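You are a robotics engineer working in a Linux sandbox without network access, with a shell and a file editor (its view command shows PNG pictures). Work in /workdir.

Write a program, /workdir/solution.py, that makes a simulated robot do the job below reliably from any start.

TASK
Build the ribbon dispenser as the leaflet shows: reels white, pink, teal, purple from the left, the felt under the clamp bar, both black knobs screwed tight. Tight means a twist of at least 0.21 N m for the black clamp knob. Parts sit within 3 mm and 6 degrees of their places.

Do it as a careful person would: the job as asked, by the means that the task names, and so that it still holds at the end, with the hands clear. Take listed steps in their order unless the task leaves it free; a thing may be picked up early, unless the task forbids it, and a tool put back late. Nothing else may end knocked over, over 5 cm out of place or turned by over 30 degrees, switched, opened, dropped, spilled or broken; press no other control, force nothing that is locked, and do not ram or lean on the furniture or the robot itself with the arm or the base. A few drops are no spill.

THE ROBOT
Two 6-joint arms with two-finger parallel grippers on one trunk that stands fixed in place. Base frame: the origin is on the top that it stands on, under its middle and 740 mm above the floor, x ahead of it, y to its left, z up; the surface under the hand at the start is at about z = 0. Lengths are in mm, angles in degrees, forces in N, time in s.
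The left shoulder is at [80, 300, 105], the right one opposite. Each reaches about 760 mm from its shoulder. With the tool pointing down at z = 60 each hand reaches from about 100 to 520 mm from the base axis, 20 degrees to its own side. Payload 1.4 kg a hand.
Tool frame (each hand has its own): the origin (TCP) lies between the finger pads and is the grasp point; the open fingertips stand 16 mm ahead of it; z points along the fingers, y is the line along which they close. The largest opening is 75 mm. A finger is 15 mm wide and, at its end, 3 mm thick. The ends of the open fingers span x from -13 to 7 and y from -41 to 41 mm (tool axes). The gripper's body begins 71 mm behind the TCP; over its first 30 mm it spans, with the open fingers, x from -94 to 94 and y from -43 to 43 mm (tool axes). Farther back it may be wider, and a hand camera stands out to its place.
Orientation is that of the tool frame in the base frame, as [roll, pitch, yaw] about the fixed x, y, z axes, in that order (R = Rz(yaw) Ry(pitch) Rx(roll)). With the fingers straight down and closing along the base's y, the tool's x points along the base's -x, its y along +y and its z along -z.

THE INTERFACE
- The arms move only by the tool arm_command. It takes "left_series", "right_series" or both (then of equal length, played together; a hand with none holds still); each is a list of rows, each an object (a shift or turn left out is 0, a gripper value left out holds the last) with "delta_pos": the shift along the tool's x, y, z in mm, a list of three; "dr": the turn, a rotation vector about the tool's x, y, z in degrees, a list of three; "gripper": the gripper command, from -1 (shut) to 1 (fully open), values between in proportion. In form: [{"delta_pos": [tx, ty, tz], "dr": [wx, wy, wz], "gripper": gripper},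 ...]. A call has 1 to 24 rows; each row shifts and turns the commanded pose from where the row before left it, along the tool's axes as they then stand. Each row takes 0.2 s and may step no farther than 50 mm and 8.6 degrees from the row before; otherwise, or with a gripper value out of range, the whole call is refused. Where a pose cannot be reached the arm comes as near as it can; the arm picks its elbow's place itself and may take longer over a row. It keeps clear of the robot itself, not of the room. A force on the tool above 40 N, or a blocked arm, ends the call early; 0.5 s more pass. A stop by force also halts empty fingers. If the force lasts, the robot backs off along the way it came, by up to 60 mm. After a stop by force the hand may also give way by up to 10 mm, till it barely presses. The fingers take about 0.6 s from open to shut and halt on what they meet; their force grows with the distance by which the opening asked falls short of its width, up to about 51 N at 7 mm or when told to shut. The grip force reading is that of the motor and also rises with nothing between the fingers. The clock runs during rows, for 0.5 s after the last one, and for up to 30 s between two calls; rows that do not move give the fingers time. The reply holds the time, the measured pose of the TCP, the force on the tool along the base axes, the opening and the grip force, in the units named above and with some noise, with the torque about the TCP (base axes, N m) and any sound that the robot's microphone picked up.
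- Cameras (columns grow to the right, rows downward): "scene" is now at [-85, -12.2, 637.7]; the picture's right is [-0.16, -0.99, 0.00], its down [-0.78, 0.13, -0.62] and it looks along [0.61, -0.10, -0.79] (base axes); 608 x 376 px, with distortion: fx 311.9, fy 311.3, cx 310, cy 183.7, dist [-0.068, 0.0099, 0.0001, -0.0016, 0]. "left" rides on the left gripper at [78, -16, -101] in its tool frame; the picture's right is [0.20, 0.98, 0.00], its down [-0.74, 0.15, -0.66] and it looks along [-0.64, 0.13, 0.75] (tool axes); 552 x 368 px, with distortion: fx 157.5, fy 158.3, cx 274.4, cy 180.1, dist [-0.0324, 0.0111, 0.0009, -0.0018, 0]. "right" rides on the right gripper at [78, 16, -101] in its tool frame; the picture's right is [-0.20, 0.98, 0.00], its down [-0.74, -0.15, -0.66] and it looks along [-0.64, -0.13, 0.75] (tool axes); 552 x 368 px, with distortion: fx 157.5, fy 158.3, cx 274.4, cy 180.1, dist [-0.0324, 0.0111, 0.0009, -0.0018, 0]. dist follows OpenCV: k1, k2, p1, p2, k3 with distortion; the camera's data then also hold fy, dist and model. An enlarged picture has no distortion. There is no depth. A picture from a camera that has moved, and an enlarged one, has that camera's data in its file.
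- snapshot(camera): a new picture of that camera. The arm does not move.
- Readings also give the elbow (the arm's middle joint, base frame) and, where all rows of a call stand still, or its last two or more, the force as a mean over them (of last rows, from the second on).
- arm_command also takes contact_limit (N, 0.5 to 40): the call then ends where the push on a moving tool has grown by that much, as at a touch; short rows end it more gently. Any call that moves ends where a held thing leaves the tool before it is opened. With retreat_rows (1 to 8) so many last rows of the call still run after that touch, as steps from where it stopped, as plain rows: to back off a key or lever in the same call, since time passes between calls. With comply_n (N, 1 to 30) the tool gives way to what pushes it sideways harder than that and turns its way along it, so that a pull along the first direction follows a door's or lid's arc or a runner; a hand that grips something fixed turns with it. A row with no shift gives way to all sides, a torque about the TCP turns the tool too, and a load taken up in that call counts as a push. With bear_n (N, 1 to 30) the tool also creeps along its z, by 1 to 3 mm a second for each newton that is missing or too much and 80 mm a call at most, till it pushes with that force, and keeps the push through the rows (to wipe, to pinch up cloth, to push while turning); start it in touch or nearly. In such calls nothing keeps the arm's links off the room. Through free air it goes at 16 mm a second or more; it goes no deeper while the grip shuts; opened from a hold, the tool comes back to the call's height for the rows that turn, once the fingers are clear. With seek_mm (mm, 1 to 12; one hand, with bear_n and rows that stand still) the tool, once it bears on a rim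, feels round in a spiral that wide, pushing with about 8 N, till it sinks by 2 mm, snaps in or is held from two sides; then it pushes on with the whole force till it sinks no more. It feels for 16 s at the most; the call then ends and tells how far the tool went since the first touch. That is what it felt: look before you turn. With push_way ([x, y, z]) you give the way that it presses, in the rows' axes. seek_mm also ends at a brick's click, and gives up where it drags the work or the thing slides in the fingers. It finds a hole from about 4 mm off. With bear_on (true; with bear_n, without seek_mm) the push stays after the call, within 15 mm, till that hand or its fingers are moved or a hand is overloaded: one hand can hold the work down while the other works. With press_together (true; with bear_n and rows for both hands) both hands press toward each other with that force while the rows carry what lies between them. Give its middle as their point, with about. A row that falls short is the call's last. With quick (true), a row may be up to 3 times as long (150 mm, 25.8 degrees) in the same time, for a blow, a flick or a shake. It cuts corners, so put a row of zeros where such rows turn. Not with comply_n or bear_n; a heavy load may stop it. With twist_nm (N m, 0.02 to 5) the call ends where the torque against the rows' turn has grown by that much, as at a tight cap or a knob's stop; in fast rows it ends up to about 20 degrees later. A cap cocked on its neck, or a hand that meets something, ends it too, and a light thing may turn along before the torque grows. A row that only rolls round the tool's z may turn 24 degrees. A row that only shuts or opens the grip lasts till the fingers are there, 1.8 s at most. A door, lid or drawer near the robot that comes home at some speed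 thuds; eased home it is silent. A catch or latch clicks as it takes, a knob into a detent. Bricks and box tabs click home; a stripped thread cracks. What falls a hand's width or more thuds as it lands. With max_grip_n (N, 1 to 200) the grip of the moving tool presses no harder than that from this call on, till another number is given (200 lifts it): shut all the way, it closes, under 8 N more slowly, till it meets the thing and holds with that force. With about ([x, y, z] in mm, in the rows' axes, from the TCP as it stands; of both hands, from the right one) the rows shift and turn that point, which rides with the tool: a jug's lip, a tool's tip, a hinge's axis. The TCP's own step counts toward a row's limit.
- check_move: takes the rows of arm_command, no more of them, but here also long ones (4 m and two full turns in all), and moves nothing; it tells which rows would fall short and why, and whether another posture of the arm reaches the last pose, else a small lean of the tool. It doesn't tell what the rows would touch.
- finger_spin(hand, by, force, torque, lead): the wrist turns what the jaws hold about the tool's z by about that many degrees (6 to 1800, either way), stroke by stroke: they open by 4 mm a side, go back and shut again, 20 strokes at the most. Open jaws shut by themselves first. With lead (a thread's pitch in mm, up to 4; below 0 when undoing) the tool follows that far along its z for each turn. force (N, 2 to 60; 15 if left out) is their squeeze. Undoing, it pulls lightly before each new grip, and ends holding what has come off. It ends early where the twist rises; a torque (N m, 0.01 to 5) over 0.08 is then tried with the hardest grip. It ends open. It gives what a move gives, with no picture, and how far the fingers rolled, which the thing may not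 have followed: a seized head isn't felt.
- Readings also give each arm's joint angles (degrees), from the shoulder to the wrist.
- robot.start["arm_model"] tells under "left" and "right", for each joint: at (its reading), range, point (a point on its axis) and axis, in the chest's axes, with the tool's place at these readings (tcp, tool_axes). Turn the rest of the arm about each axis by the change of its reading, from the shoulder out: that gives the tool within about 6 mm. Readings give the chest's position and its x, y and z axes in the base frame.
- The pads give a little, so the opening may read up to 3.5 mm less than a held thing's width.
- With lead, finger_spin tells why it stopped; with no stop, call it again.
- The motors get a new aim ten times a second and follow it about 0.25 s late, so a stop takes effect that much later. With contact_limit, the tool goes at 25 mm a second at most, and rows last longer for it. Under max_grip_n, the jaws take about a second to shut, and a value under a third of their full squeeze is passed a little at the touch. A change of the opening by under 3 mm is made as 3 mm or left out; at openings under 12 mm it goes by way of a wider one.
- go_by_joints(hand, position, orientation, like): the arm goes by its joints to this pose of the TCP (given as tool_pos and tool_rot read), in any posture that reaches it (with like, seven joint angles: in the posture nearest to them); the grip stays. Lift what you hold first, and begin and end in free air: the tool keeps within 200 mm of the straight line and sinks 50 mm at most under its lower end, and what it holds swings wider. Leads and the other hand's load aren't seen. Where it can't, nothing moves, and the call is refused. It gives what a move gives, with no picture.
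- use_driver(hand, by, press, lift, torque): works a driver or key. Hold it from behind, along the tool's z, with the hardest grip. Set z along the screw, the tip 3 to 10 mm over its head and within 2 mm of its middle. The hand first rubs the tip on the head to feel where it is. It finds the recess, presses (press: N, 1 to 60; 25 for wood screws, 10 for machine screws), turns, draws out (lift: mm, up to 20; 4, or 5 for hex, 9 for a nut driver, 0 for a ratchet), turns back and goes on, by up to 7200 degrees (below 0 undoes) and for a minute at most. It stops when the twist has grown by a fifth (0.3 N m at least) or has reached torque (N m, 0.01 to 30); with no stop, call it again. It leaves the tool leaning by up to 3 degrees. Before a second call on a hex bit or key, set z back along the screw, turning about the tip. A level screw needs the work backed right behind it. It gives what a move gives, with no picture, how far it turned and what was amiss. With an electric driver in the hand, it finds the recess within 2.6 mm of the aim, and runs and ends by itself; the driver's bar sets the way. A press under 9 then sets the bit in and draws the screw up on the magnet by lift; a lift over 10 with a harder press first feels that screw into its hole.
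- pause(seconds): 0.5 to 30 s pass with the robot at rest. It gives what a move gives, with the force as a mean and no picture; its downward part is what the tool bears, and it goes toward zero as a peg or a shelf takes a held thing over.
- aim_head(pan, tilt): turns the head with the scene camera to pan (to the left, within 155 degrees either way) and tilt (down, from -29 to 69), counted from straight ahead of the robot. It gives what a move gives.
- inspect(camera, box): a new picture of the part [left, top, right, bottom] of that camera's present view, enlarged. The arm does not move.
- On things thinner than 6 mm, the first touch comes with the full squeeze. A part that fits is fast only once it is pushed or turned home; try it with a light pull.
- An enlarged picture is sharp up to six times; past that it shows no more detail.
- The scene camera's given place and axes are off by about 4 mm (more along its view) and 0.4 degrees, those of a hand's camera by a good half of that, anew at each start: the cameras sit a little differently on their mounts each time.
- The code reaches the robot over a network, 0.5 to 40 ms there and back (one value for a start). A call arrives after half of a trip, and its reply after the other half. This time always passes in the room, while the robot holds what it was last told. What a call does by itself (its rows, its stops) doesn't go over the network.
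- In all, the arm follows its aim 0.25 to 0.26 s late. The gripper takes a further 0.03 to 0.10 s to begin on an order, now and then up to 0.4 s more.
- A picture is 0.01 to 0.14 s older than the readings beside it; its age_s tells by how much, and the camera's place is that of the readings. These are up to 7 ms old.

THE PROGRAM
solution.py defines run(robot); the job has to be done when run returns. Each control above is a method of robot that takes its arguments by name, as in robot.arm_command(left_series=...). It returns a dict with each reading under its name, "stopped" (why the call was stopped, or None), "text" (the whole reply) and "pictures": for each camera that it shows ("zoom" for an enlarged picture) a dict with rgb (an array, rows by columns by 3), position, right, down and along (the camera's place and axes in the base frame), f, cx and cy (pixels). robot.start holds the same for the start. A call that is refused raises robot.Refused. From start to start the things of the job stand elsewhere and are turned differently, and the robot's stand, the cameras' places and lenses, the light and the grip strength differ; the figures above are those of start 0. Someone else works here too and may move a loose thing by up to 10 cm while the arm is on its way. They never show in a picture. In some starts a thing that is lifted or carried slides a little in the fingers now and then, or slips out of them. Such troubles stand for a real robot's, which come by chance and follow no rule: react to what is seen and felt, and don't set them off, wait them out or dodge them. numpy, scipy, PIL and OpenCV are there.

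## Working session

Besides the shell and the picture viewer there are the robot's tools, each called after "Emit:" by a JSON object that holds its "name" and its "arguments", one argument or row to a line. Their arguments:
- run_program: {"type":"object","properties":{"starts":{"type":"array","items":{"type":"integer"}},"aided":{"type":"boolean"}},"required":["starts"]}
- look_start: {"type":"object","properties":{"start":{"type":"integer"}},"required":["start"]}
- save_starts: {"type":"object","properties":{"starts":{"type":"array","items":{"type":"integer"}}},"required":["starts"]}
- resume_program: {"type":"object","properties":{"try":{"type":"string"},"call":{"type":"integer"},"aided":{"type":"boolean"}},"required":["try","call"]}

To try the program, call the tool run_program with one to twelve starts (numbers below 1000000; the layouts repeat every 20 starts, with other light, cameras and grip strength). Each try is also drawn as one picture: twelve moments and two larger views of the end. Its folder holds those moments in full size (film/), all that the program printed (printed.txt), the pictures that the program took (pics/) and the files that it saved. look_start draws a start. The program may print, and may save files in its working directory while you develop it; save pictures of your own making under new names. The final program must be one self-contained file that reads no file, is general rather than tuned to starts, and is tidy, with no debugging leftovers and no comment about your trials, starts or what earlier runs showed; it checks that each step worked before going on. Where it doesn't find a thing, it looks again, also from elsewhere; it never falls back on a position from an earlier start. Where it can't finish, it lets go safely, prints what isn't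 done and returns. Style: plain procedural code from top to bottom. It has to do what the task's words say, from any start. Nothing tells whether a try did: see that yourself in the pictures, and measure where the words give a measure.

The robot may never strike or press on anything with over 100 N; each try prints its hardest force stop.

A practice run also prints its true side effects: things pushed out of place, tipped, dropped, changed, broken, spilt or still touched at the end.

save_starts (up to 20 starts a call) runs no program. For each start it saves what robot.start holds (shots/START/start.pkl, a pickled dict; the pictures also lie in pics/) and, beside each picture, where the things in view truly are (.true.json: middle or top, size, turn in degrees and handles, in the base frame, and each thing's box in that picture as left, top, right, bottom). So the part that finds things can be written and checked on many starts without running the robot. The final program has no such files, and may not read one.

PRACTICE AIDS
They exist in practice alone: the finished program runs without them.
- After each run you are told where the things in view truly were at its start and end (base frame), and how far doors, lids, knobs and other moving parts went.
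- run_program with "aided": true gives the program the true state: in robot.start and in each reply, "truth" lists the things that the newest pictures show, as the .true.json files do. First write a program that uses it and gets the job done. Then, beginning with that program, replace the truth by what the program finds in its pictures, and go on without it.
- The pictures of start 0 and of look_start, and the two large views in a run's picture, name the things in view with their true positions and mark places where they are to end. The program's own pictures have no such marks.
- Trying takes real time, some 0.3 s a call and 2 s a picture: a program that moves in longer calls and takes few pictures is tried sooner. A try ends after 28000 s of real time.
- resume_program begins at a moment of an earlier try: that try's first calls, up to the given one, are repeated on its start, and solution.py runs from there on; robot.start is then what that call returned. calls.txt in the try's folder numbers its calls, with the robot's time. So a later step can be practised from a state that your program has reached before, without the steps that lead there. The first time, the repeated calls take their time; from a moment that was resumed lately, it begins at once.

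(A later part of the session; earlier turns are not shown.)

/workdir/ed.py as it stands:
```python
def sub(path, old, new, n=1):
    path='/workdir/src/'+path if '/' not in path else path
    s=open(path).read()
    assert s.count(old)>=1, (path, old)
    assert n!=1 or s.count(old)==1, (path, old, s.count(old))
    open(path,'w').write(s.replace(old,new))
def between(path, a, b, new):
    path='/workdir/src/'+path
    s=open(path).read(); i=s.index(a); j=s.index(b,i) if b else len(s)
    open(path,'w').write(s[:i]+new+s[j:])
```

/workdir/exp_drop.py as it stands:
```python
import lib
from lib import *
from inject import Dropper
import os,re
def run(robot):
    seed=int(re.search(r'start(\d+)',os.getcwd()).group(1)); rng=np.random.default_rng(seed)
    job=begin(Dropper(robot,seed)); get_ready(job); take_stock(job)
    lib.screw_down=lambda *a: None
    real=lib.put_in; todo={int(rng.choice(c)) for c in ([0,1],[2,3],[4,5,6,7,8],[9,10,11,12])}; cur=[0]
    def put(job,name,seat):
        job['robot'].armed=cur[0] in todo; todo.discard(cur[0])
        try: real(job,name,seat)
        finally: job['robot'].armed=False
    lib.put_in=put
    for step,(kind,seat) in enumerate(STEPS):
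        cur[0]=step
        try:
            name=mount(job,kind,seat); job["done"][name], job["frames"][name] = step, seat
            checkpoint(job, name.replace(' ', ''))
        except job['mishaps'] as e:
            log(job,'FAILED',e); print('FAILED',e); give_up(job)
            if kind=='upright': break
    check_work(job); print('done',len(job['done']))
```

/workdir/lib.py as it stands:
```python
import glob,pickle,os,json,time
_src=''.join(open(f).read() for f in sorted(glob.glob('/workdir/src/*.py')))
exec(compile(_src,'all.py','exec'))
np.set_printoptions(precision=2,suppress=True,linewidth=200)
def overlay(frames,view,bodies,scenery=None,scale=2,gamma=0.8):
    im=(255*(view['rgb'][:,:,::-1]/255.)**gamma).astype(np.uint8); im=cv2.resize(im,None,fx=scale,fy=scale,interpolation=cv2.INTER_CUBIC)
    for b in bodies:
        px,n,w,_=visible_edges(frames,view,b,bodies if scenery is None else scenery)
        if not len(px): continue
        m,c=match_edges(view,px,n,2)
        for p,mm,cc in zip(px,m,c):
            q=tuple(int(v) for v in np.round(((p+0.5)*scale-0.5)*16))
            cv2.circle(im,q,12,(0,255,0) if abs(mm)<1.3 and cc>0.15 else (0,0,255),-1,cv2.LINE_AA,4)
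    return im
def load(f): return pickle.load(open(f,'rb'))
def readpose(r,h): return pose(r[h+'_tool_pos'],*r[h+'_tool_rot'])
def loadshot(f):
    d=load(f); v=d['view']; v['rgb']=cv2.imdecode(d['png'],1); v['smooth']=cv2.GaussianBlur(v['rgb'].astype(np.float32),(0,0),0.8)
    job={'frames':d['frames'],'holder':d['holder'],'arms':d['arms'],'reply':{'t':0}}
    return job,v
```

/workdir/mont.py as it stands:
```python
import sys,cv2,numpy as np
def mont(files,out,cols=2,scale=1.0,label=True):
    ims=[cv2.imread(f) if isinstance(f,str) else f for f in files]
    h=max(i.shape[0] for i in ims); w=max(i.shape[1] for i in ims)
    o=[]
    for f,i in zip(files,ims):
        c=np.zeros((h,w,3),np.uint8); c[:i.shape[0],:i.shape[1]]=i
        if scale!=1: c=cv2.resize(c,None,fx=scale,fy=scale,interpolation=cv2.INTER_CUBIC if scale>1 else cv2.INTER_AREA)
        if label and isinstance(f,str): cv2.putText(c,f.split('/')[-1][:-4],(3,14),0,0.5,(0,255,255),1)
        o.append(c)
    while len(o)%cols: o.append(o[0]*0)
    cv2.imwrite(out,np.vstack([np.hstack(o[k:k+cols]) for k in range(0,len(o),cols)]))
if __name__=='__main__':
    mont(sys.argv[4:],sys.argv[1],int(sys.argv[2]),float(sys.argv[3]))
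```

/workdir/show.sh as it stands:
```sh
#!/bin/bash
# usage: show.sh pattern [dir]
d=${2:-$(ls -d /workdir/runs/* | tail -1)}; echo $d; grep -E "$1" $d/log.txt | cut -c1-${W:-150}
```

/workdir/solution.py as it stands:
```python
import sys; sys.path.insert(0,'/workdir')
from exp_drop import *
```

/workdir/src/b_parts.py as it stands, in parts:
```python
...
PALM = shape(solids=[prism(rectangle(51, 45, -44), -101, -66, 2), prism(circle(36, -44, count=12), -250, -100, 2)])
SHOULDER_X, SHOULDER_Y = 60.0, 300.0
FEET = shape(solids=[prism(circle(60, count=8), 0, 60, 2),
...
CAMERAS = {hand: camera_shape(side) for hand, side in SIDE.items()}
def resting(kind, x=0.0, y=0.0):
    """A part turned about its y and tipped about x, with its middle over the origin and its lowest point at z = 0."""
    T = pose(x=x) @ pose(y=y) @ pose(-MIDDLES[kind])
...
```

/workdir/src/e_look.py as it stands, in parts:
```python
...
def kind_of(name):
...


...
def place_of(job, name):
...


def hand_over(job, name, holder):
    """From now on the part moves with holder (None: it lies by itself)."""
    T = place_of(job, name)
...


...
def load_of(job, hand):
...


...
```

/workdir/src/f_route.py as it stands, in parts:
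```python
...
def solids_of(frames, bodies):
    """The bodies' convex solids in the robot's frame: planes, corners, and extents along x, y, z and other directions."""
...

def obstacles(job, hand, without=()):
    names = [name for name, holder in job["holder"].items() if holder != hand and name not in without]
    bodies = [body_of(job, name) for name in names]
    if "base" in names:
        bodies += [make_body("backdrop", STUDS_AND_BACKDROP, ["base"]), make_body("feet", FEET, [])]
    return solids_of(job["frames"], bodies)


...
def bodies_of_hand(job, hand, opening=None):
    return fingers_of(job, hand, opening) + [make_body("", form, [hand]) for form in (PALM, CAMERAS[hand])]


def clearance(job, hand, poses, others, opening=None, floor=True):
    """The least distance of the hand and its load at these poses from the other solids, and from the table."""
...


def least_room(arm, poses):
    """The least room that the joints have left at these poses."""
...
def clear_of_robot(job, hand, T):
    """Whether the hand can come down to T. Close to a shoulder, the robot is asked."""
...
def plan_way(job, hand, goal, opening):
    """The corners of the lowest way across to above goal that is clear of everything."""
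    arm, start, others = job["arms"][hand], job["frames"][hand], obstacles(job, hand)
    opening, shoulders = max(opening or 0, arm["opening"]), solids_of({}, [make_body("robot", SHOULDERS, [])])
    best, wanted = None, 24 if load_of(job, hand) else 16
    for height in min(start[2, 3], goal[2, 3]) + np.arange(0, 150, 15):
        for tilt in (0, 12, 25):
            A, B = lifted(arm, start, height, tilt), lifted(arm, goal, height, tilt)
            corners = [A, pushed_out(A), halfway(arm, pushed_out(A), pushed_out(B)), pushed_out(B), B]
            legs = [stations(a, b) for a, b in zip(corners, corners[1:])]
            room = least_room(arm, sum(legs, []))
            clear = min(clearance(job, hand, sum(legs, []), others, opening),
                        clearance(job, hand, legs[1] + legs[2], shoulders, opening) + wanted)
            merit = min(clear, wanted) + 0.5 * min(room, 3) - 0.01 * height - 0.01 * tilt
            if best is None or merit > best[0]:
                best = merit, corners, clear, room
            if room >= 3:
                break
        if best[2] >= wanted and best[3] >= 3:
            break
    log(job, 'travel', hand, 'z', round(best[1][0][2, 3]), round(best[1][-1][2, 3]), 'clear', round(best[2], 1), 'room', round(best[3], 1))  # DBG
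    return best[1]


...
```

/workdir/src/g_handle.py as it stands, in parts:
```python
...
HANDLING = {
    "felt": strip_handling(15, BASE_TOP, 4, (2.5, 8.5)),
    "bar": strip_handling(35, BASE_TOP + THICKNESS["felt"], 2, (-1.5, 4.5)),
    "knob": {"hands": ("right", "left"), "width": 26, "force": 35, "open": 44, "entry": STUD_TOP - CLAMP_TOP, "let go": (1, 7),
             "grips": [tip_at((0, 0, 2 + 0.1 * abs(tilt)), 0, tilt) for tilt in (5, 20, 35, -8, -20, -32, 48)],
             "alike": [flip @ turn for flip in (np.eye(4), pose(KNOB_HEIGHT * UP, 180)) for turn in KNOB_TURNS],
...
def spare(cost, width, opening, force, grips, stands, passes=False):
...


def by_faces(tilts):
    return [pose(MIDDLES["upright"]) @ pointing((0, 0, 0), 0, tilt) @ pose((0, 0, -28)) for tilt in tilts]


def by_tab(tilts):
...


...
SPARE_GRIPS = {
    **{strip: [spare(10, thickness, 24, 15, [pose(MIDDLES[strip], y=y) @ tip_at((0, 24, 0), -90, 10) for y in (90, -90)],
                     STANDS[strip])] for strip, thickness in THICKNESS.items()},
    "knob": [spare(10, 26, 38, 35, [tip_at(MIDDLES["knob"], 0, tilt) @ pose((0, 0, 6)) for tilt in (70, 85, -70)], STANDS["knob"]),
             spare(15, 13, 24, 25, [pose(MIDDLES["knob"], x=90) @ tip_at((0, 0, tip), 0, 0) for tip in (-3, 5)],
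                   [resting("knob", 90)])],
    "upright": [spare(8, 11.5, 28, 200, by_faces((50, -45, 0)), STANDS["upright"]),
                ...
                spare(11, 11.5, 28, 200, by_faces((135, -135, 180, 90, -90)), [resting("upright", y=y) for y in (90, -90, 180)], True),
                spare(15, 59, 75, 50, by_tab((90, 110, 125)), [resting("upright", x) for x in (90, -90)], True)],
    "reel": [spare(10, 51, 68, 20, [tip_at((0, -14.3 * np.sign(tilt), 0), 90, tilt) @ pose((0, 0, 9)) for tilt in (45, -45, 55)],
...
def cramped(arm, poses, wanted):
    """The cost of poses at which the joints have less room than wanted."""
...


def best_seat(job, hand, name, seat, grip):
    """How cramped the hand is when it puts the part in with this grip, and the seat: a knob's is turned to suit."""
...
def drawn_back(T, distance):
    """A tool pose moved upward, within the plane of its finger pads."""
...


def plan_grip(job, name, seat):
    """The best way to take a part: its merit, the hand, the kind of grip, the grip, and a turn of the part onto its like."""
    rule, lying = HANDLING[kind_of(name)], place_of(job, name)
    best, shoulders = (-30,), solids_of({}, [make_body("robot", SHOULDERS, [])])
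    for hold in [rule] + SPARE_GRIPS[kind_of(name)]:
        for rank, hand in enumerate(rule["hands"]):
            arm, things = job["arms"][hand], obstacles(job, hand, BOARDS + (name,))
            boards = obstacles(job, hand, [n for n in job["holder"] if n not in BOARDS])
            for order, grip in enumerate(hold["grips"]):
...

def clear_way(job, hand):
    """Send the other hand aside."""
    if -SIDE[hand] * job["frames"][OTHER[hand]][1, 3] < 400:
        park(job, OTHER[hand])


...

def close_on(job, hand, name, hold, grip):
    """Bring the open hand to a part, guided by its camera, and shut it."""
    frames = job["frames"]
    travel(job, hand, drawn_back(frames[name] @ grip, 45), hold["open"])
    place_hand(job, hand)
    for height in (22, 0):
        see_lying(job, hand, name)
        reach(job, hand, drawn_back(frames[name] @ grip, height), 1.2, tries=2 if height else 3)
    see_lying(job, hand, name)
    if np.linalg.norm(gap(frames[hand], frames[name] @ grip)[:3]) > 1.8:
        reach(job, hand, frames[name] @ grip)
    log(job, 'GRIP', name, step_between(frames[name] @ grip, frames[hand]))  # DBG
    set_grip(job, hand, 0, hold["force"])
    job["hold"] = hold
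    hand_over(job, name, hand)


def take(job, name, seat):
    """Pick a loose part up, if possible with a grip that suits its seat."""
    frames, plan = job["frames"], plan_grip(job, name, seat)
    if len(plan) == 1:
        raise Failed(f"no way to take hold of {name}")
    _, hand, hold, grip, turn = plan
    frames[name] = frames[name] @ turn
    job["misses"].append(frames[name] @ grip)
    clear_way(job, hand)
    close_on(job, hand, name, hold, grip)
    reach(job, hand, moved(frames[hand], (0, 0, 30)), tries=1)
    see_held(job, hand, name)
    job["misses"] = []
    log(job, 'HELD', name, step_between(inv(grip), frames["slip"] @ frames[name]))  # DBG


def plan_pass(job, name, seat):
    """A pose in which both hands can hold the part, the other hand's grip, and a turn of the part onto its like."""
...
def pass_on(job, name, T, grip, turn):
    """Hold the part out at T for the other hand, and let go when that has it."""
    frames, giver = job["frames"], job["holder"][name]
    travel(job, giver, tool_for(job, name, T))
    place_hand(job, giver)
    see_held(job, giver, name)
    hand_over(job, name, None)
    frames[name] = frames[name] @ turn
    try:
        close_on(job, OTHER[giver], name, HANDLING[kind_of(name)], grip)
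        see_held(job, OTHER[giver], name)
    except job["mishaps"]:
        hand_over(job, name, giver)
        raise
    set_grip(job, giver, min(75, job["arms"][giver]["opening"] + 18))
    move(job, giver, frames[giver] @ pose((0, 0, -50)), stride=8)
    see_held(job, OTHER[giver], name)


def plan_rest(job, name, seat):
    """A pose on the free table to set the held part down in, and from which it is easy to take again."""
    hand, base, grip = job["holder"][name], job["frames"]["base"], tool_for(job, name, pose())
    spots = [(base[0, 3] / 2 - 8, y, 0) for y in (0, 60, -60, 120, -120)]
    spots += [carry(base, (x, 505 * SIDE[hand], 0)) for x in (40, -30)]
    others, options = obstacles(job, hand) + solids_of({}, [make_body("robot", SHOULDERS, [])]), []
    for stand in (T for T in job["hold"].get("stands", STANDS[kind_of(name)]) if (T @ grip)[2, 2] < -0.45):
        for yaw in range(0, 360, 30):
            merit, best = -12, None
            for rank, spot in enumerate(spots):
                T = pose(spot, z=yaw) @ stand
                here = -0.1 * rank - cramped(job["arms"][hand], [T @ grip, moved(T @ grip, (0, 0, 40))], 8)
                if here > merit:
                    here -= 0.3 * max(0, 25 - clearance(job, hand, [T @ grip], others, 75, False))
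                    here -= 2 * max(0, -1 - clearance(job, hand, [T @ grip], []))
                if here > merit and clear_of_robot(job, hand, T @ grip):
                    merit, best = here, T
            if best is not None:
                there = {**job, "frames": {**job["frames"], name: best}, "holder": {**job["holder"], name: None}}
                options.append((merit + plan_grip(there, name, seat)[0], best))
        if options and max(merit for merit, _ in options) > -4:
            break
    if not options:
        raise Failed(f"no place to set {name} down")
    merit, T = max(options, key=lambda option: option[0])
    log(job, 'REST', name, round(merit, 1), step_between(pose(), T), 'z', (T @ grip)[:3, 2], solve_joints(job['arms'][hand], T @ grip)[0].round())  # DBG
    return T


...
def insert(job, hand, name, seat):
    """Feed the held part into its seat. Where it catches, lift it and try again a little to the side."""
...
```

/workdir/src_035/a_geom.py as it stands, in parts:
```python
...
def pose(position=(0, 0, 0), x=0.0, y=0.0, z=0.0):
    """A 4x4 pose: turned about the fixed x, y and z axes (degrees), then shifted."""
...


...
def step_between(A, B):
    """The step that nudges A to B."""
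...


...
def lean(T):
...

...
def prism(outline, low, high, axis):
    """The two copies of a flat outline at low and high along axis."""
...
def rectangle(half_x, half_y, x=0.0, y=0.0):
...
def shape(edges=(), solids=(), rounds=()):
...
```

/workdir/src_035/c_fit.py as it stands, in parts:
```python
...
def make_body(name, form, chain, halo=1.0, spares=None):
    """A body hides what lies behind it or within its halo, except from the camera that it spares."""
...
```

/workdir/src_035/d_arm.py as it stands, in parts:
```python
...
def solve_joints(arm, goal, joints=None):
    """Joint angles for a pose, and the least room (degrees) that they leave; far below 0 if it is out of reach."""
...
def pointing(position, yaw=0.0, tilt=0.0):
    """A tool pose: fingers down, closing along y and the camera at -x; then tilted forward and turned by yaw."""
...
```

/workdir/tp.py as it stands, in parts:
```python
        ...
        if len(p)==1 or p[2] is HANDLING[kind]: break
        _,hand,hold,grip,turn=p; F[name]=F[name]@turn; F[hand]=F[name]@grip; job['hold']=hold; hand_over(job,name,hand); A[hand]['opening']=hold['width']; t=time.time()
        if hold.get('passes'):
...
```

View /tmp/m.png

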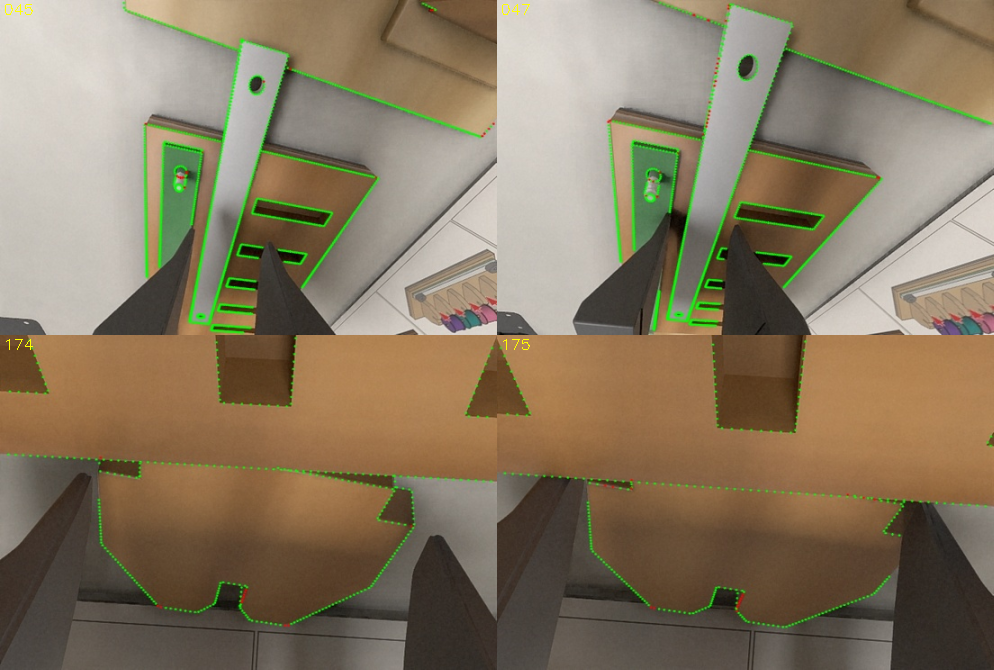

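```bash
cd /workdir && cat > /tmp/e1.py <<'EOF'
from ed import *
f='src/g_handle.py'
sub(f,'''def by_faces(tilts):
    return [pose(MIDDLES["upright"]) @ pointing((0, 0, 0), 0, tilt) @ pose((0, 0, -28)) for tilt in tilts]
''','''def by_faces(tilts, off_middle=28):
    return [pose(MIDDLES["upright"]) @ pointing((0, 0, 0), 0, tilt) @ pose((0, 0, -off_middle)) for tilt in tilts]
''')
sub(f,'''[resting("knob", 90)])],''','''[resting("knob", -90)])],''')
sub(f,'''                spare(15, 59, 75, 50, by_tab((90, 110, 125)),''','''                spare(13, 11.5, 24, 200, by_faces((55, 40, 70, -55, 90, -90, 125, -125, 180), 44),
                      [resting("upright", y=y) for y in (0, 90, -90, 180)], True),
                spare(15, 59, 75, 50, by_tab((90, 110, 125)),''')
between(f,'def plan_grip(job, name, seat):','def clear_way(','''def crowded(job, hand, T, opening, surroundings):
    """The cost of coming down to T with the hand open, among the other things, the boards and the robot's shoulders."""
    things, boards, shoulders = surroundings
    clear = clearance(job, hand, [T, drawn_back(T, 25)], things, opening, False)
    return (max(0, 8 - clear) + max(0, -clear) + 2 * max(0, 1 - clearance(job, hand, [T], boards, opening))
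            + 0.15 * max(0, 10 - clearance(job, hand, [T], shoulders, opening, False)))


def plan_grip(job, name, seat):
    """The best way to take a part: its merit, the hand, the kind of grip, the grip, how wide the hand opens for it, and
    a turn of the part onto its like."""
    rule, lying, best = HANDLING[kind_of(name)], place_of(job, name), (-30,)
    for hold in [rule] + SPARE_GRIPS[kind_of(name)]:
        for rank, hand in enumerate(rule["hands"]):
            surroundings = (obstacles(job, hand, BOARDS + (name,)), obstacles(job, hand, PARTS), SHOULDER_SOLIDS)
            for order, grip in enumerate(hold["grips"]):
                most = -hold.get("cost", 0) - 1.5 * rank - 0.3 * order
                if most < best[0]:
                    break
                cost, goal = best_seat(job, hand, name, seat, grip) if hold is rule else (0, None)
                for turn in rule["alike"]:
                    T = lying @ turn @ grip
                    aim = job["frames"]["base"] @ goal @ grip if hold is rule else pointing((0, 0, 0), -30 * SIDE[hand])
                    merit = most - cost - 0.005 * np.linalg.norm(gap(T, aim)[3:])
                    merit -= 3 * sum(np.linalg.norm(gap(T, miss)) < 18 for miss in job["misses"])
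                    if T[2, 2] > -0.5 or merit < best[0]:
                        continue
                    merit -= cramped(job["arms"][hand], [T, drawn_back(T, 45)], 6)
                    for risk, opening in ((0, hold["open"]), (2.5, hold["width"] + 8)):
                        if merit - risk > best[0]:
                            here = merit - risk - crowded(job, hand, T, opening, surroundings)
                            if here > best[0] and clear_of_robot(job, hand, T):
                                best = here, hand, hold, grip, opening, turn
    log(job, 'PLAN', name, round(best[0], 1), *([best[1], 'cost', best[2].get('cost', 0), 'open', best[4], 'tilt', round(180 - lean(best[3])), 'z', (lying @ best[5] @ best[3])[:3, 2], solve_joints(job['arms'][best[1]], lying @ best[5] @ best[3])[0].round()] if len(best) > 1 else []))  # DBG
    return best


''')
sub(f,'''def close_on(job, hand, name, hold, grip):''','''def close_on(job, hand, name, hold, grip, opening):''')
sub(f,'''drawn_back(frames[name] @ grip, 45), hold["open"])''','''drawn_back(frames[name] @ grip, 45), opening)''')
sub(f,'''    _, hand, hold, grip, turn = plan
''','''    _, hand, hold, grip, opening, turn = plan
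''')
sub(f,'''    close_on(job, hand, name, hold, grip)
''','''    close_on(job, hand, name, hold, grip, opening)
''')
sub(f,'''    frames, giver = job["frames"], job["holder"][name]
''','''    frames, giver, rule = job["frames"], job["holder"][name], HANDLING[kind_of(name)]
''')
sub(f,'''name, HANDLING[kind_of(name)], grip)
''','''name, rule, grip, rule["open"])
''')
sub(f,'''obstacles(job, hand) + solids_of({}, [make_body("robot", SHOULDERS, [])]), []''','''obstacles(job, hand) + SHOULDER_SOLIDS, []''')
f='src/f_route.py'
sub(f,'''def obstacles(job, hand, without=()):''','''SHOULDER_SOLIDS = solids_of({}, [make_body("robot", SHOULDERS, [])])


def obstacles(job, hand, without=()):''')
sub(f,'''    opening, shoulders = max(opening or 0, arm["opening"]), solids_of({}, [make_body("robot", SHOULDERS, [])])
    best, wanted = None, 24 if load_of(job, hand) else 16
''','''    opening, best, wanted = max(opening or 0, arm["opening"]), None, 24 if load_of(job, hand) else 16
''')
sub(f,'''legs[1] + legs[2], shoulders, opening)''','''legs[1] + legs[2], SHOULDER_SOLIDS, opening)''')
EOF
python3 - <<'EOF'
import sys; sys.path.insert(0,'/workdir'); exec(open('/tmp/e1.py').read())
EOF
sed -i 's/_,hand,hold,grip,turn=p/_,hand,hold,grip,opening,turn=p/' tp.py; cat st.py; ls st | sed 's/_.*//' | sort | uniq -c
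```

```text
import sys,re,glob
for d in sorted(glob.glob('runs/'+sys.argv[1]+'*')):
    out=[]; n=0; st=0; name=None; t0=0
    for l in open(d+'/log.txt'):
        w=l.split()
        if len(w)<2: continue
        if w[1]=='PLAN':
            name=w[2][:2]; n=0; st=0; t0=float(w[0])
        if w[1]=='MISS': n+=1; st+=int(w[-1])>0
        if w[1]=='CHECKPOINT' and 'mishap' not in l: out.append(f"{name}{n}"+(f"s{st}" if st else '')+f"/{float(w[0])-t0:.0f}")
        if w[1]=='MISHAP': out.append('['+' '.join(w[2:])+f' @{w[0]}]')
        if w[1]=='FAILED': out.append('FAILED')
    print(d[5:],' '.join(out))
     46 034Traceback (most recent call last):
  File "<stdin>", line 1, in <module>
  File "<string>", line 12, in <module>
  File "/workdir/ed.py", line 9, in between
    s=open(path).read(); i=s.index(a); j=s.index(b,i) if b else len(s)
      ~~~~^^^^^^
FileNotFoundError: [Errno 2] No such file or directory: '/workdir/src/src/g_handle.py'
```

```bash
cd /workdir && cat ed.py; grep -n "off_middle\|knob\", -90\|spare(13" src/g_handle.py
```

```text
def sub(path, old, new, n=1):
    path='/workdir/src/'+path if '/' not in path else path
    s=open(path).read()
    assert s.count(old)>=1, (path, old)
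    assert n!=1 or s.count(old)==1, (path, old, s.count(old))
    open(path,'w').write(s.replace(old,new))
def between(path, a, b, new):
    path='/workdir/src/'+path
    s=open(path).read(); i=s.index(a); j=s.index(b,i) if b else len(s)
    open(path,'w').write(s[:i]+new+s[j:])
49:def by_faces(tilts, off_middle=28):
50:    return [pose(MIDDLES["upright"]) @ pointing((0, 0, 0), 0, tilt) @ pose((0, 0, -off_middle)) for tilt in tilts]
67:                   [resting("knob", -90)])],
71:                spare(13, 11.5, 24, 200, by_faces((55, 40, 70, -55, 90, -90, 125, -125, 180), 44),
```

```bash
cd /workdir && python3 - <<'EOF'
import sys; sys.path.insert(0,'/workdir')
s=open('/tmp/e1.py').read()
i=s.index("between(f,'def plan_grip")
s="from ed import *\nf='g_handle.py'\n"+s[i:].replace("src/f_route.py","f_route.py")
exec(s)
EOF
cat > tcp.py <<'EOF'
from lib import *
import lib,sys
out=[]
lib.log=lambda j,*a: out.append(' '.join(str(x) for x in a))
lib.clear_of_robot=lambda *a: True
for arg in sys.argv[1:]:
    f,name=arg.split(':'); name=name.replace('_',' '); job=load('runs/'+f+'.pkl'); job['reply']={'t':0}; job['misses']=[]; F,H,A=job['frames'],job['holder'],job['arms']; kind=kind_of(name)
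    seat=[s for i,(k,s) in enumerate(STEPS) if kind_of(k)==kind and i not in job['done'].values()][0]
    if H[name] in SIDE: hand_over(job,name,None)
    print(f,name,step_between(pose(),F[name]))
    for _ in range(5):
        t=time.time(); p=plan_grip(job,name,seat); print('   ',out[-1],round(time.time()-t))
        if len(p)==1 or p[2] is HANDLING[kind]: break
        _,hand,hold,grip,opening,turn=p; F[name]=F[name]@turn; F[hand]=F[name]@grip; job['hold']=hold; hand_over(job,name,hand); A[hand]['opening']=hold['width']; t=time.time()
        if hold.get('passes'):
            r=plan_pass(job,name,seat); print('   ',out[-1],round(time.time()-t))
            if r: break
        try: T=plan_rest(job,name,seat)
        except Failed as e: print('   ',e); break
        print('   ',out[-1],round(time.time()-t)); F[name]=T; H[name]=None
EOF
export OMP_NUM_THREADS=1 OPENBLAS_NUM_THREADS=1; python3 tcp.py 039_start4/cp_mishap188:upright_5 039_start5/cp_mishap50:bar 039_start5/cp_mishap195:upright_2 2>&1 | cut -c1-200; grep "SPOT knob 1" runs/039_start5/log.txt | sed -n 1,12p
```

```text
039_start4/cp_mishap188 upright 5 [291.33 -29.49  21.92  30.8   -0.13  -0.2 ]
    PLAN upright 5 -30 0
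039_start5/cp_mishap50 bar [295.47  -7.42  23.59  -0.08  -2.95   0.9 ]
    PLAN bar -12.8 left cost 0 open 30 tilt 5 z [ 0.05 -0.09 -0.99] [ 54.  25.  93.  56.  89. -35.] 0
039_start5/cp_mishap195 upright 2 [404.46 -56.34   6.66 -64.12  76.58 -76.73]
    PLAN upright 2 -29.7 left cost 15 open 75 tilt 110 z [ 0.34 -0.06 -0.94] [ 47.  46.  64.  54. 102.  35.] 0
    PASS upright 2 -1.9 left [ 0.04 -0.82 -0.58] [ 30.  -5. 110.  38.  46.  -8.] right [ 0.23  0.74 -0.63] [ 29.   1. 106.  32.  58.  57.] 2
  13.0 SPOT knob 1 0.98 [ 267.24 -275.22    8.26    0.      0.      0.  ]
 100.6 SPOT knob 1 0.98 [ 267.22 -275.24    8.25    0.      0.     -0.  ]
 148.6 SPOT knob 1 0.98 [ 267.26 -275.27    8.25    0.      0.      0.  ]
 190.5 SPOT knob 1 0.98 [ 267.26 -275.25    8.25    0.      0.      0.  ]
 228.7 SPOT knob 1 0.98 [ 267.26 -275.27    8.25    0.      0.01   -0.  ]
 346.3 SPOT knob 1 0.88 [ 208.43 -271.24   13.59   -1.29   89.99    1.29]
 353.2 SPOT knob 1 0.74 [ 208.32 -271.47   13.59   -1.03   89.99    1.03]
```

```bash
cd /workdir && cat > /tmp/d.py <<'EOF'
import sys; sys.path.insert(0,'/workdir')
from lib import *
job=load('runs/039_start4/cp_mishap188.pkl'); job['reply']={'t':0}; name='upright 5'; L=place_of(job,name); print(MIDDLES['upright'])
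print({n:step_between(pose(),place_of(job,n)).round() for n in job['holder'] if 'upr' in n})
for hand in SIDE:
  things,boards=obstacles(job,hand,BOARDS+(name,)),obstacles(job,hand,PARTS)
  for off in (44,50):
   for dz in (0,-10):
    for t in (40,55,70,80):
      T=L@pose(MIDDLES['upright']+(0,0,dz))@pointing((0,0,0),0,t)@pose((0,0,-off))
      print(hand,off,dz,t,round(T[2,2],2),'room',round(least_room(job['arms'][hand],[T,drawn_back(T,45)])),'things',round(clearance(job,hand,[T],things,19.5,False),1),round(clearance(job,hand,[drawn_back(T,25)],things,19.5,False),1),round(clearance(job,hand,[T@pose((0,0,-25))],things,19.5,False),1),'boards',round(clearance(job,hand,[T],boards,19.5),1))
EOF
python3 /tmp/d.py
```

```text
[ 0.    0.   43.56]
{'upright 1': array([ 290., -162.,   12.,    0.,    0.,   -0.]), 'upright 2': array([ 290., -119.,   12.,   -0.,    0.,   -0.]), 'upright 3': array([ 290., -206.,   12.,   -0.,    0.,   -1.]), 'upright 4': array([291., -76.,  12.,   1.,   0.,  -0.]), 'upright 5': array([291., -29.,  22.,  31.,  -0.,  -0.])}
left 44 0 40 -0.66 room -100 things -12.7 0.8 6.7 boards 30.0
left 44 0 55 -0.49 room -14 things -11.5 0.2 12.4 boards 30.0
left 44 0 70 -0.29 room 6 things -8.8 -0.2 13.7 boards 0.0
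left 44 0 80 -0.15 room 7 things -7.4 -2.0 11.6 boards -24.6
left 44 -10 40 -0.66 room -100 things -15.4 -5.2 2.6 boards 30.0
left 44 -10 55 -0.49 room -9 things -12.2 -5.4 8.3 boards 30.0
left 44 -10 70 -0.29 room 9 things -9.2 -4.3 10.0 boards -8.6
left 44 -10 80 -0.15 room 7 things -5.0 -6.1 9.2 boards -33.1
left 50 0 40 -0.66 room -100 things -10.0 6.8 12.7 boards 30.0
left 50 0 55 -0.49 room -17 things -5.7 6.2 18.2 boards 30.0
left 50 0 70 -0.29 room 3 things -4.6 5.6 19.5 boards 1.8
left 50 0 80 -0.15 room 7 things -3.6 3.6 17.4 boards -23.7
left 50 -10 40 -0.66 room -100 things -14.1 -0.8 7.9 boards 30.0
left 50 -10 55 -0.49 room -12 things -8.9 0.5 14.1 boards 30.0
left 50 -10 70 -0.29 room 6 things -5.5 1.5 15.9 boards -6.8
left 50 -10 80 -0.15 room 7 things -1.5 -0.5 10.1 boards -32.3
right 44 0 40 -0.66 room 7 things -12.7 0.8 6.7 boards 30.0
right 44 0 55 -0.49 room -2 things -11.5 0.2 12.4 boards 30.0
right 44 0 70 -0.29 room -7 things -8.8 -0.2 13.7 boards 18.4
right 44 0 80 -0.15 room -9 things -7.4 -2.0 11.6 boards -6.1
right 44 -10 40 -0.66 room 6 things -15.4 -5.2 2.6 boards 30.0
right 44 -10 55 -0.49 room -2 things -12.2 -5.4 8.3 boards 30.0
right 44 -10 70 -0.29 room -7 things -9.2 -4.3 10.0 boards 9.8
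right 44 -10 80 -0.15 room -9 things -5.0 -6.1 9.2 boards -14.7
right 50 0 40 -0.66 room 7 things -10.0 6.8 12.7 boards 30.0
right 50 0 55 -0.49 room -1 things -5.7 6.2 18.2 boards 30.0
right 50 0 70 -0.29 room -6 things -4.6 5.6 19.5 boards 20.2
right 50 0 80 -0.15 room -8 things -3.6 3.6 17.4 boards -5.2
right 50 -10 40 -0.66 room 6 things -14.1 -0.8 7.9 boards 30.0
right 50 -10 55 -0.49 room -2 things -8.9 0.5 14.1 boards 30.0
right 50 -10 70 -0.29 room -7 things -5.5 1.5 15.9 boards 11.6
right 50 -10 80 -0.15 room -8 things -1.5 -0.5 10.1 boards -13.8
```

```bash
cd /workdir && grep -n "CHECKPOINT mishap113\|CHECKPOINT mishap40" runs/039_start5/log.txt; awk '{print}' runs/039_start5/calls.txt | grep -E " 338\.[0-9]" | cut -c1-120; grep -E " 91\.[0-9]" runs/039_start5/calls.txt | cut -c1-120;  printf "import sys; sys.path.insert(0,'/workdir')\nimport exp_res\ndef run(robot): exp_res.go(robot,'039_start5/cp_mishap113.pkl',3,'knob 1')\n" > solution.py
```

```text
272:  91.2 CHECKPOINT mishap40
883: 338.6 CHECKPOINT mishap113
288 338.6 s pause
289 338.6 s snapshot
290 338.7 s snapshot
291 338.7 s snapshot
82 91.2 s pause
83 91.2 s snapshot
84 91.3 s snapshot
85 91.3 s snapshot
```

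Emit:
{"name": "resume_program", "arguments": {
  "try": "039_start5",
  "call": 288
}}

```text
start 5: the program ran to its end; ended at 418 s after 69 calls; force stops 0; side effects: none; picture: runs/040_start5/film.png
truly, at the start (base frame, mm): wooden upright middle [402.0, 329.0, 47.0], turned -92.0 degrees; wooden upright middle [400.0, 283.0, 47.0], turned -92.0 degrees; wooden upright middle [399.0, 237.0, 47.0], turned -92.0 degrees; wooden upright middle [398.0, 191.0, 47.0], turned -92.0 degrees; wooden upright middle [397.0, 145.0, 47.0], turned -92.0 degrees; white lace reel middle [374.0, -329.0, 34.0], turned 0.0 degrees; pink ribbon reel middle [274.0, -418.0, 34.0], turned 0.0 degrees; teal ribbon reel middle [374.0, -419.0, 34.0], turned 0.0 degrees; purple ribbon reel middle [274.0, -328.0, 34.0], turned 0.0 degrees; green felt strip middle [254.0, 241.0, 19.0], turned -92.0 degrees; silver clamp bar middle [309.0, 239.0, 20.0], turned -92.0 degrees; black clamp knob middle [265.0, -276.0, 15.0], turned -62.0 degrees; black clamp knob middle [390.0, -214.0, 11.0], turned -178.0 degrees; board of uprights middle [344.0, 238.0, 8.0], turned -92.0 degrees; board of reels middle [324.0, -348.0, 7.0], turned -90.0 degrees; small pink lace top middle [602.0, 277.0, 31.0], its own corners (two of the hem, then the upper outer ends) [[618.0, 350.0, 10.0], [666.0, 185.0, 2.0], [597.0, 252.0, 1.0], [583.0, 273.0, 1.0]], the middle of its top edge [662.0, 247.0, 2.0], 15% lying open
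truly, at the end (base frame, mm): wooden upright middle [402.0, 329.0, 47.0], turned -92.0 degrees; wooden upright middle [400.0, 283.0, 47.0], turned -92.0 degrees; wooden upright middle [399.0, 237.0, 47.0], turned -92.0 degrees; wooden upright middle [398.0, 191.0, 47.0], turned -92.0 degrees; wooden upright middle [397.0, 145.0, 47.0], turned -92.0 degrees; white lace reel middle [375.0, -329.0, 34.0], turned 180.0 degrees; pink ribbon reel middle [274.0, -418.0, 34.0], turned 0.0 degrees; teal ribbon reel middle [374.0, -419.0, 34.0], turned 179.0 degrees; purple ribbon reel middle [275.0, -328.0, 34.0], turned 179.0 degrees; green felt strip middle [260.0, -61.0, 27.0], turned -90.0 degrees; silver clamp bar middle [260.0, -61.0, 33.0], turned -90.0 degrees; black clamp knob middle [354.0, -565.0, 13.0], turned 119.0 degrees; black clamp knob middle [260.0, 44.0, 49.0], turned 64.0 degrees; board of reels middle [324.0, -348.0, 7.0], turned -90.0 degrees; small blue lace top middle [594.0, -576.0, 32.0], its own corners (two of the hem, then the upper outer ends) [[515.0, -583.0, 6.0], [529.0, -532.0, 1.0], [600.0, -496.0, 41.0], [671.0, -582.0, 1.0]], the middle of its top edge [607.0, -534.0, 59.0], 13% lying open; green shorts middle [596.0, -388.0, 37.0], its own corners (two of the hem, then the upper outer ends) [[558.0, -364.0, 1.0], [577.0, -450.0, 2.0], [627.0, -412.0, 2.0], [642.0, -363.0, 1.0]], the middle of its top edge [688.0, -382.0, 6.0], 24% lying open
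mishap the right hand met something
```

```bash
cd /workdir && W=190 ./show.sh "MISHAP|PLAN|REST|GRIP|HELD|SPOT knob 1|grip"; tail -22 runs/040_start5/log.txt | grep -E "send|fit|shot" | cut -c1-200
```

```text
/workdir/runs/040_start5
 339.5 grip left 42 -> 42.0 0.0 F [-0.4, -0.4, 0.0] 
 340.5 grip right 42 -> 41.6 0.0 F [1.2, 1.1, 0.7] 
 346.2 SPOT knob 1 0.88 [ 208.42 -271.23   13.59   -1.28   89.99    1.28]
 355.9 SPOT knob 1 0.72 [ 208.19 -271.52   13.59   -2.11   89.98    2.11]
 355.9 PLAN knob 1 -15.3 right cost 15 open 24 tilt 90 z [-0.01  0.17 -0.98] [ 15. -23. 144.  57.  80. -78.]
 372.8 GRIP knob 1 [ 0.61 -1.   -1.72  0.27  0.46 -0.03]
 374.6 grip right 0 -> 12.8 17.2 F [-1.4, -1.0, 5.1] 
 375.9 HELD knob 1 [-1.06 -3.16  0.62 -0.34 -0.02  0.82]
 375.9 PLAN knob 1 -10.6 right cost 10 open 38 tilt 85 z [ 0.17 -0.09 -0.98] [ 81.  25.  99.  59. 101.  -9.]
 375.9 PLAN knob 1 -10.5 right cost 10 open 38 tilt 70 z [ 0.31 -0.21 -0.93] [ 87.  31.  95.  66. 109. -29.]
 375.9 PLAN knob 1 -6.2 right cost 0 open 44 tilt 48 z [ 0.64 -0.22 -0.73] [ 97.  49.  77.  77. 128. -41.]
 375.9 PLAN knob 1 -10.5 right cost 10 open 38 tilt 85 z [-0.09  0.17 -0.98] [ 61.  11. 118.  45.  81.  61.]
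 375.9 PLAN knob 1 -10.4 right cost 10 open 38 tilt 85 z [-0.16  0.11 -0.98] [67. 30. 91. 57. 79. 37.]
 375.9 PLAN knob 1 -10.8 right cost 10 open 38 tilt 70 z [ 0.03  0.38 -0.93] [75. 26. 97. 35. 86. 17.]
 375.9 PLAN knob 1 -10.8 right cost 10 open 38 tilt 85 z [ 0.11  0.16 -0.98] [-48.  44.  69.  70.  79.  12.]
 375.9 PLAN knob 1 -10.6 right cost 10 open 38 tilt 85 z [-0.16 -0.11 -0.98] [-36.  45.  66.  72. 100.  -6.]
 375.9 PLAN knob 1 -10.5 right cost 10 open 38 tilt 85 z [-0.09 -0.17 -0.98] [-33.  37.  80.  62. 101. -33.]
 375.9 PLAN knob 1 -4.6 right cost 0 open 44 tilt 48 z [ 0.64  0.22 -0.73] [-65.  29. 110.  35.  47.  84.]
 375.9 PLAN knob 1 -10.0 left cost 0 open 34 tilt 48 z [-0.22 -0.64 -0.73] [ 46.  -1. 151.   7.  53. 110.]
 375.9 REST knob 1 -5.1 [ 352.32 -567.61   13.6   -80.93   46.72  -46.72] z [ 0.01 -0.01 -1.  ] [-44.  40.  74.  65.  90.  16.]
 399.0 grip right 30.8 -> 30.8 0.1 F [0.5, -0.6, 0.8] 
 403.5 SPOT knob 1 0.84 [ 351.64 -567.91   13.59  -80.78   47.1   -47.1 ]
 403.5 PLAN knob 1 -4.6 right cost 0 open 44 tilt 48 z [ 0.65  0.22 -0.73] [-65.  28. 111.  35.  47.  84.]
 417.7 MISHAP the right hand met something
 410.2 send right 22 at [ 343.13 -563.79   69.68] lag [-0.23  2.26 -0.05  0.56 -0.18 -0.13] F [0.2, -1.0, 0.7] w 44.0  ["right joints allow a turn about the tool's z of: [30.0, -210.0]"]
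 410.2 fit {'base': 0.0, 'rack': 0.0, 'tray': 0.81, 'felt': 0.0, 'bar': 0.0, 'knob 1': 0.81, 'knob 2': 0.0, 'upright 1': 0.0, 'upright 2': 0.0, 'upright 3': 0.0, 'upright 4': 0.0, 'upright 5': 0.0, 'w
 410.2    shot 13
 410.2 fit {'base': 0.0, 'rack': 0.0, 'tray': 0.0, 'felt': 0.0, 'bar': 0.0, 'knob 1': 0.89, 'knob 2': 0.0, 'upright 1': 0.0, 'upright 2': 0.0, 'upright 3': 0.0, 'upright 4': 0.0, 'upright 5': 0.0, 'wh
 410.2    shot 14
 411.9 send right 3 at [ 341.87 -564.21   51.86] lag [ 2.59  2.5  -2.8   0.22  0.45 -0.1 ] F [-1.1, 5.5, -0.5] w 44.0  ["right joints allow a turn about the tool's z of: [30.0, -210.0]"]
 412.6 send right 1 at [ 344.25 -563.6    48.89] lag [ 3.02  1.96 -2.54 -0.15  0.4  -0.15] F [-2.6, 6.1, -0.4] w 44.0  ["right joints allow a turn about the tool's z of: [30.0, -210.0]"]
 412.6 fit {'base': 0.0, 'rack': 0.0, 'tray': 0.0, 'felt': 0.0, 'bar': 0.0, 'knob 1': 0.91, 'knob 2': 0.0, 'upright 1': 0.0, 'upright 2': 0.0, 'upright 3': 0.0, 'upright 4': 0.0, 'upright 5': 0.0, 'wh
 412.6    shot 15
 413.9 send right 3 at [ 347.75 -567.87   31.37] lag [ 2.26  3.4  -6.3   0.1   0.27  0.04] F [-0.2, 0.8, 1.9] w 44.0  ["right joints allow a turn about the tool's z of: [30.0, -210.0]"]
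 414.6 send right 1 at [ 347.75 -568.26   31.36] lag [  1.44   5.15 -10.1    0.3    0.24   0.35] F [-2.4, 3.3, 4.3] w 44.0  ["right joints allow a turn about the tool's z of: [30.0, -210.0]"]
 415.4 send right 1 at [ 347.85 -567.85   31.75] lag [  0.53   6.49 -14.3    0.43   0.42   0.62] F [-1.0, -4.2, 8.0] w 44.0  ["right joints allow a turn about the tool's z of: [30.0, -210.0]"]
 415.4 fit {'base': 0.0, 'rack': 0.0, 'tray': 0.0, 'felt': 0.0, 'bar': 0.0, 'knob 1': 0.92, 'knob 2': 0.0, 'upright 1': 0.0, 'upright 2': 0.0, 'upright 3': 0.0, 'upright 4': 0.0, 'upright 5': 0.0, 'wh
 415.4    shot 16
 416.3 send right 1 at [ 347.63 -567.9    31.13] lag [ -0.31   7.94 -17.61   0.53   0.51   1.01] F [-1.4, -2.1, 9.9] w 44.0  ["right joints allow a turn about the tool's z of: [30.0, -210.0]"]
 417.0 send right 1 at [ 347.41 -567.48   31.42] lag [ -0.95   8.99 -21.22   0.74   0.81   1.21] F [-1.8, 1.3, 10.2] w 44.0  ["right joints allow a turn about the tool's z of: [30.0, -210.0]"]
 417.7    shot 17
 417.7    shot 18
 417.7    shot 19
```

```bash
cd /workdir && python3 mont.py /tmp/m.png 2 0.9 runs/040_start5/o/015.jpg runs/040_start5/o/016.jpg runs/040_start5/o/017.jpg runs/040_start5/o/019.jpg; tail -22 runs/040_start5/log.txt | grep -E "fit" | sed 's/.*}//' | cut -c1-300
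```

```text
 right: [-0.79 -3.34  0.9  -0.86  0.72 -1.27] +-[0.71 0.63 0.92 0.26 0.23 0.2 ]
 right: [-0.75  0.16  0.64 -0.01 -0.01 -0.  ] +-[1.69 1.67 1.7  0.49 0.48 0.49] knob 1: [-2.18 -0.43 -0.26 -0.03 -0.25  0.  ] +-[1.92 1.7  1.69 0.68 0.68 2.  ]
 right: [-0.35  0.31 -0.15 -0.02 -0.02  0.01] +-[1.68 1.67 1.69 0.49 0.48 0.49] knob 1: [-0.28 -0.68 -0.81 -0.18  0.14  0.  ] +-[1.84 1.68 1.68 0.66 0.64 2.  ]
 right: [-0.06  0.06  0.12 -0.01 -0.01  0.01] +-[1.68 1.67 1.68 0.49 0.49 0.49] knob 1: [-0.3  -0.14  0.08 -0.17  0.07  0.  ] +-[1.8  1.67 1.67 0.64 0.63 2.  ]
```

View /tmp/m.png

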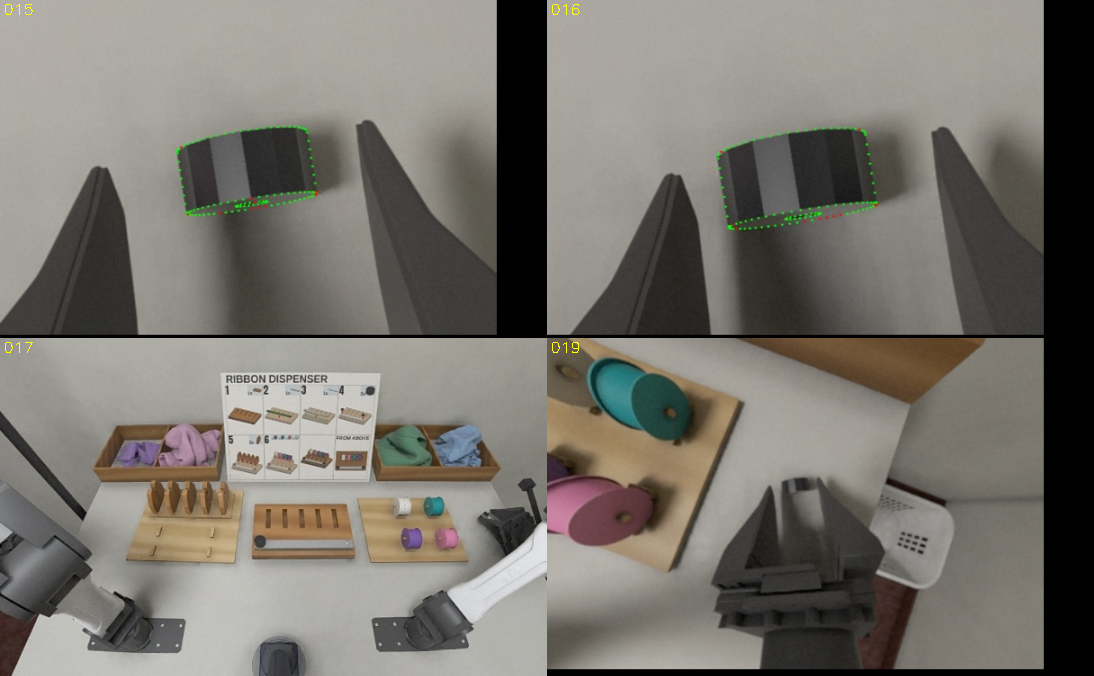

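```bash
cd /workdir && python3 - <<'EOF'
from ed import *
sub('b_parts.py','''SHOULDER_X, SHOULDER_Y = 60.0, 300.0''','''HEEL_ROOM = shape(solids=[prism(rectangle(15, 40, -97), -101, -53, 2)])
SHOULDER_X, SHOULDER_Y = 60.0, 300.0''')
sub('f_route.py','''for form in (PALM, CAMERAS[hand])]''','''for form in (PALM, HEEL_ROOM, CAMERAS[hand])]''')
EOF
echo ok
```

```text
ok
```

Emit:
{"name": "resume_program", "arguments": {
  "try": "039_start5",
  "call": 288
}}

```text
start 5: the program ran to its end; ended at 456 s after 106 calls; force stops 0; side effects: none; picture: runs/041_start5/film.png
truly, at the start (base frame, mm): wooden upright middle [402.0, 329.0, 47.0], turned -92.0 degrees; wooden upright middle [400.0, 283.0, 47.0], turned -92.0 degrees; wooden upright middle [399.0, 237.0, 47.0], turned -92.0 degrees; wooden upright middle [398.0, 191.0, 47.0], turned -92.0 degrees; wooden upright middle [397.0, 145.0, 47.0], turned -92.0 degrees; white lace reel middle [374.0, -329.0, 34.0], turned 0.0 degrees; pink ribbon reel middle [274.0, -418.0, 34.0], turned 0.0 degrees; teal ribbon reel middle [374.0, -419.0, 34.0], turned 0.0 degrees; purple ribbon reel middle [274.0, -328.0, 34.0], turned 0.0 degrees; green felt strip middle [254.0, 241.0, 19.0], turned -92.0 degrees; silver clamp bar middle [309.0, 239.0, 20.0], turned -92.0 degrees; black clamp knob middle [265.0, -276.0, 15.0], turned -62.0 degrees; black clamp knob middle [390.0, -214.0, 11.0], turned -178.0 degrees; board of uprights middle [344.0, 238.0, 8.0], turned -92.0 degrees; board of reels middle [324.0, -348.0, 7.0], turned -90.0 degrees; small pink lace top middle [602.0, 277.0, 31.0], its own corners (two of the hem, then the upper outer ends) [[618.0, 350.0, 10.0], [666.0, 185.0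, 2.0], [597.0, 252.0, 1.0], [583.0, 273.0, 1.0]], the middle of its top edge [662.0, 247.0, 2.0], 15% lying open
truly, at the end (base frame, mm): wooden upright middle [402.0, 329.0, 47.0], turned -92.0 degrees; wooden upright middle [400.0, 283.0, 47.0], turned -92.0 degrees; wooden upright middle [399.0, 237.0, 47.0], turned -92.0 degrees; wooden upright middle [398.0, 191.0, 47.0], turned -92.0 degrees; wooden upright middle [397.0, 145.0, 47.0], turned -92.0 degrees; white lace reel middle [374.0, -329.0, 34.0], turned 0.0 degrees; pink ribbon reel middle [274.0, -418.0, 34.0], turned 0.0 degrees; teal ribbon reel middle [374.0, -419.0, 34.0], turned 0.0 degrees; purple ribbon reel middle [274.0, -328.0, 34.0], turned 0.0 degrees; green felt strip middle [260.0, -61.0, 27.0], turned -90.0 degrees; silver clamp bar middle [260.0, -61.0, 33.0], turned -90.0 degrees; black clamp knob middle [260.0, -164.0, 44.0], turned 35.0 degrees; black clamp knob middle [260.0, 44.0, 49.0], turned 64.0 degrees; dispenser base middle [314.0, -60.0, 25.0], turned -90.0 degrees; board of reels middle [324.0, -348.0, 7.0], turned -90.0 degrees; dispenser leaflet middle [585.0, -60.0, 133.0], turned -90.0 degrees
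OK
```

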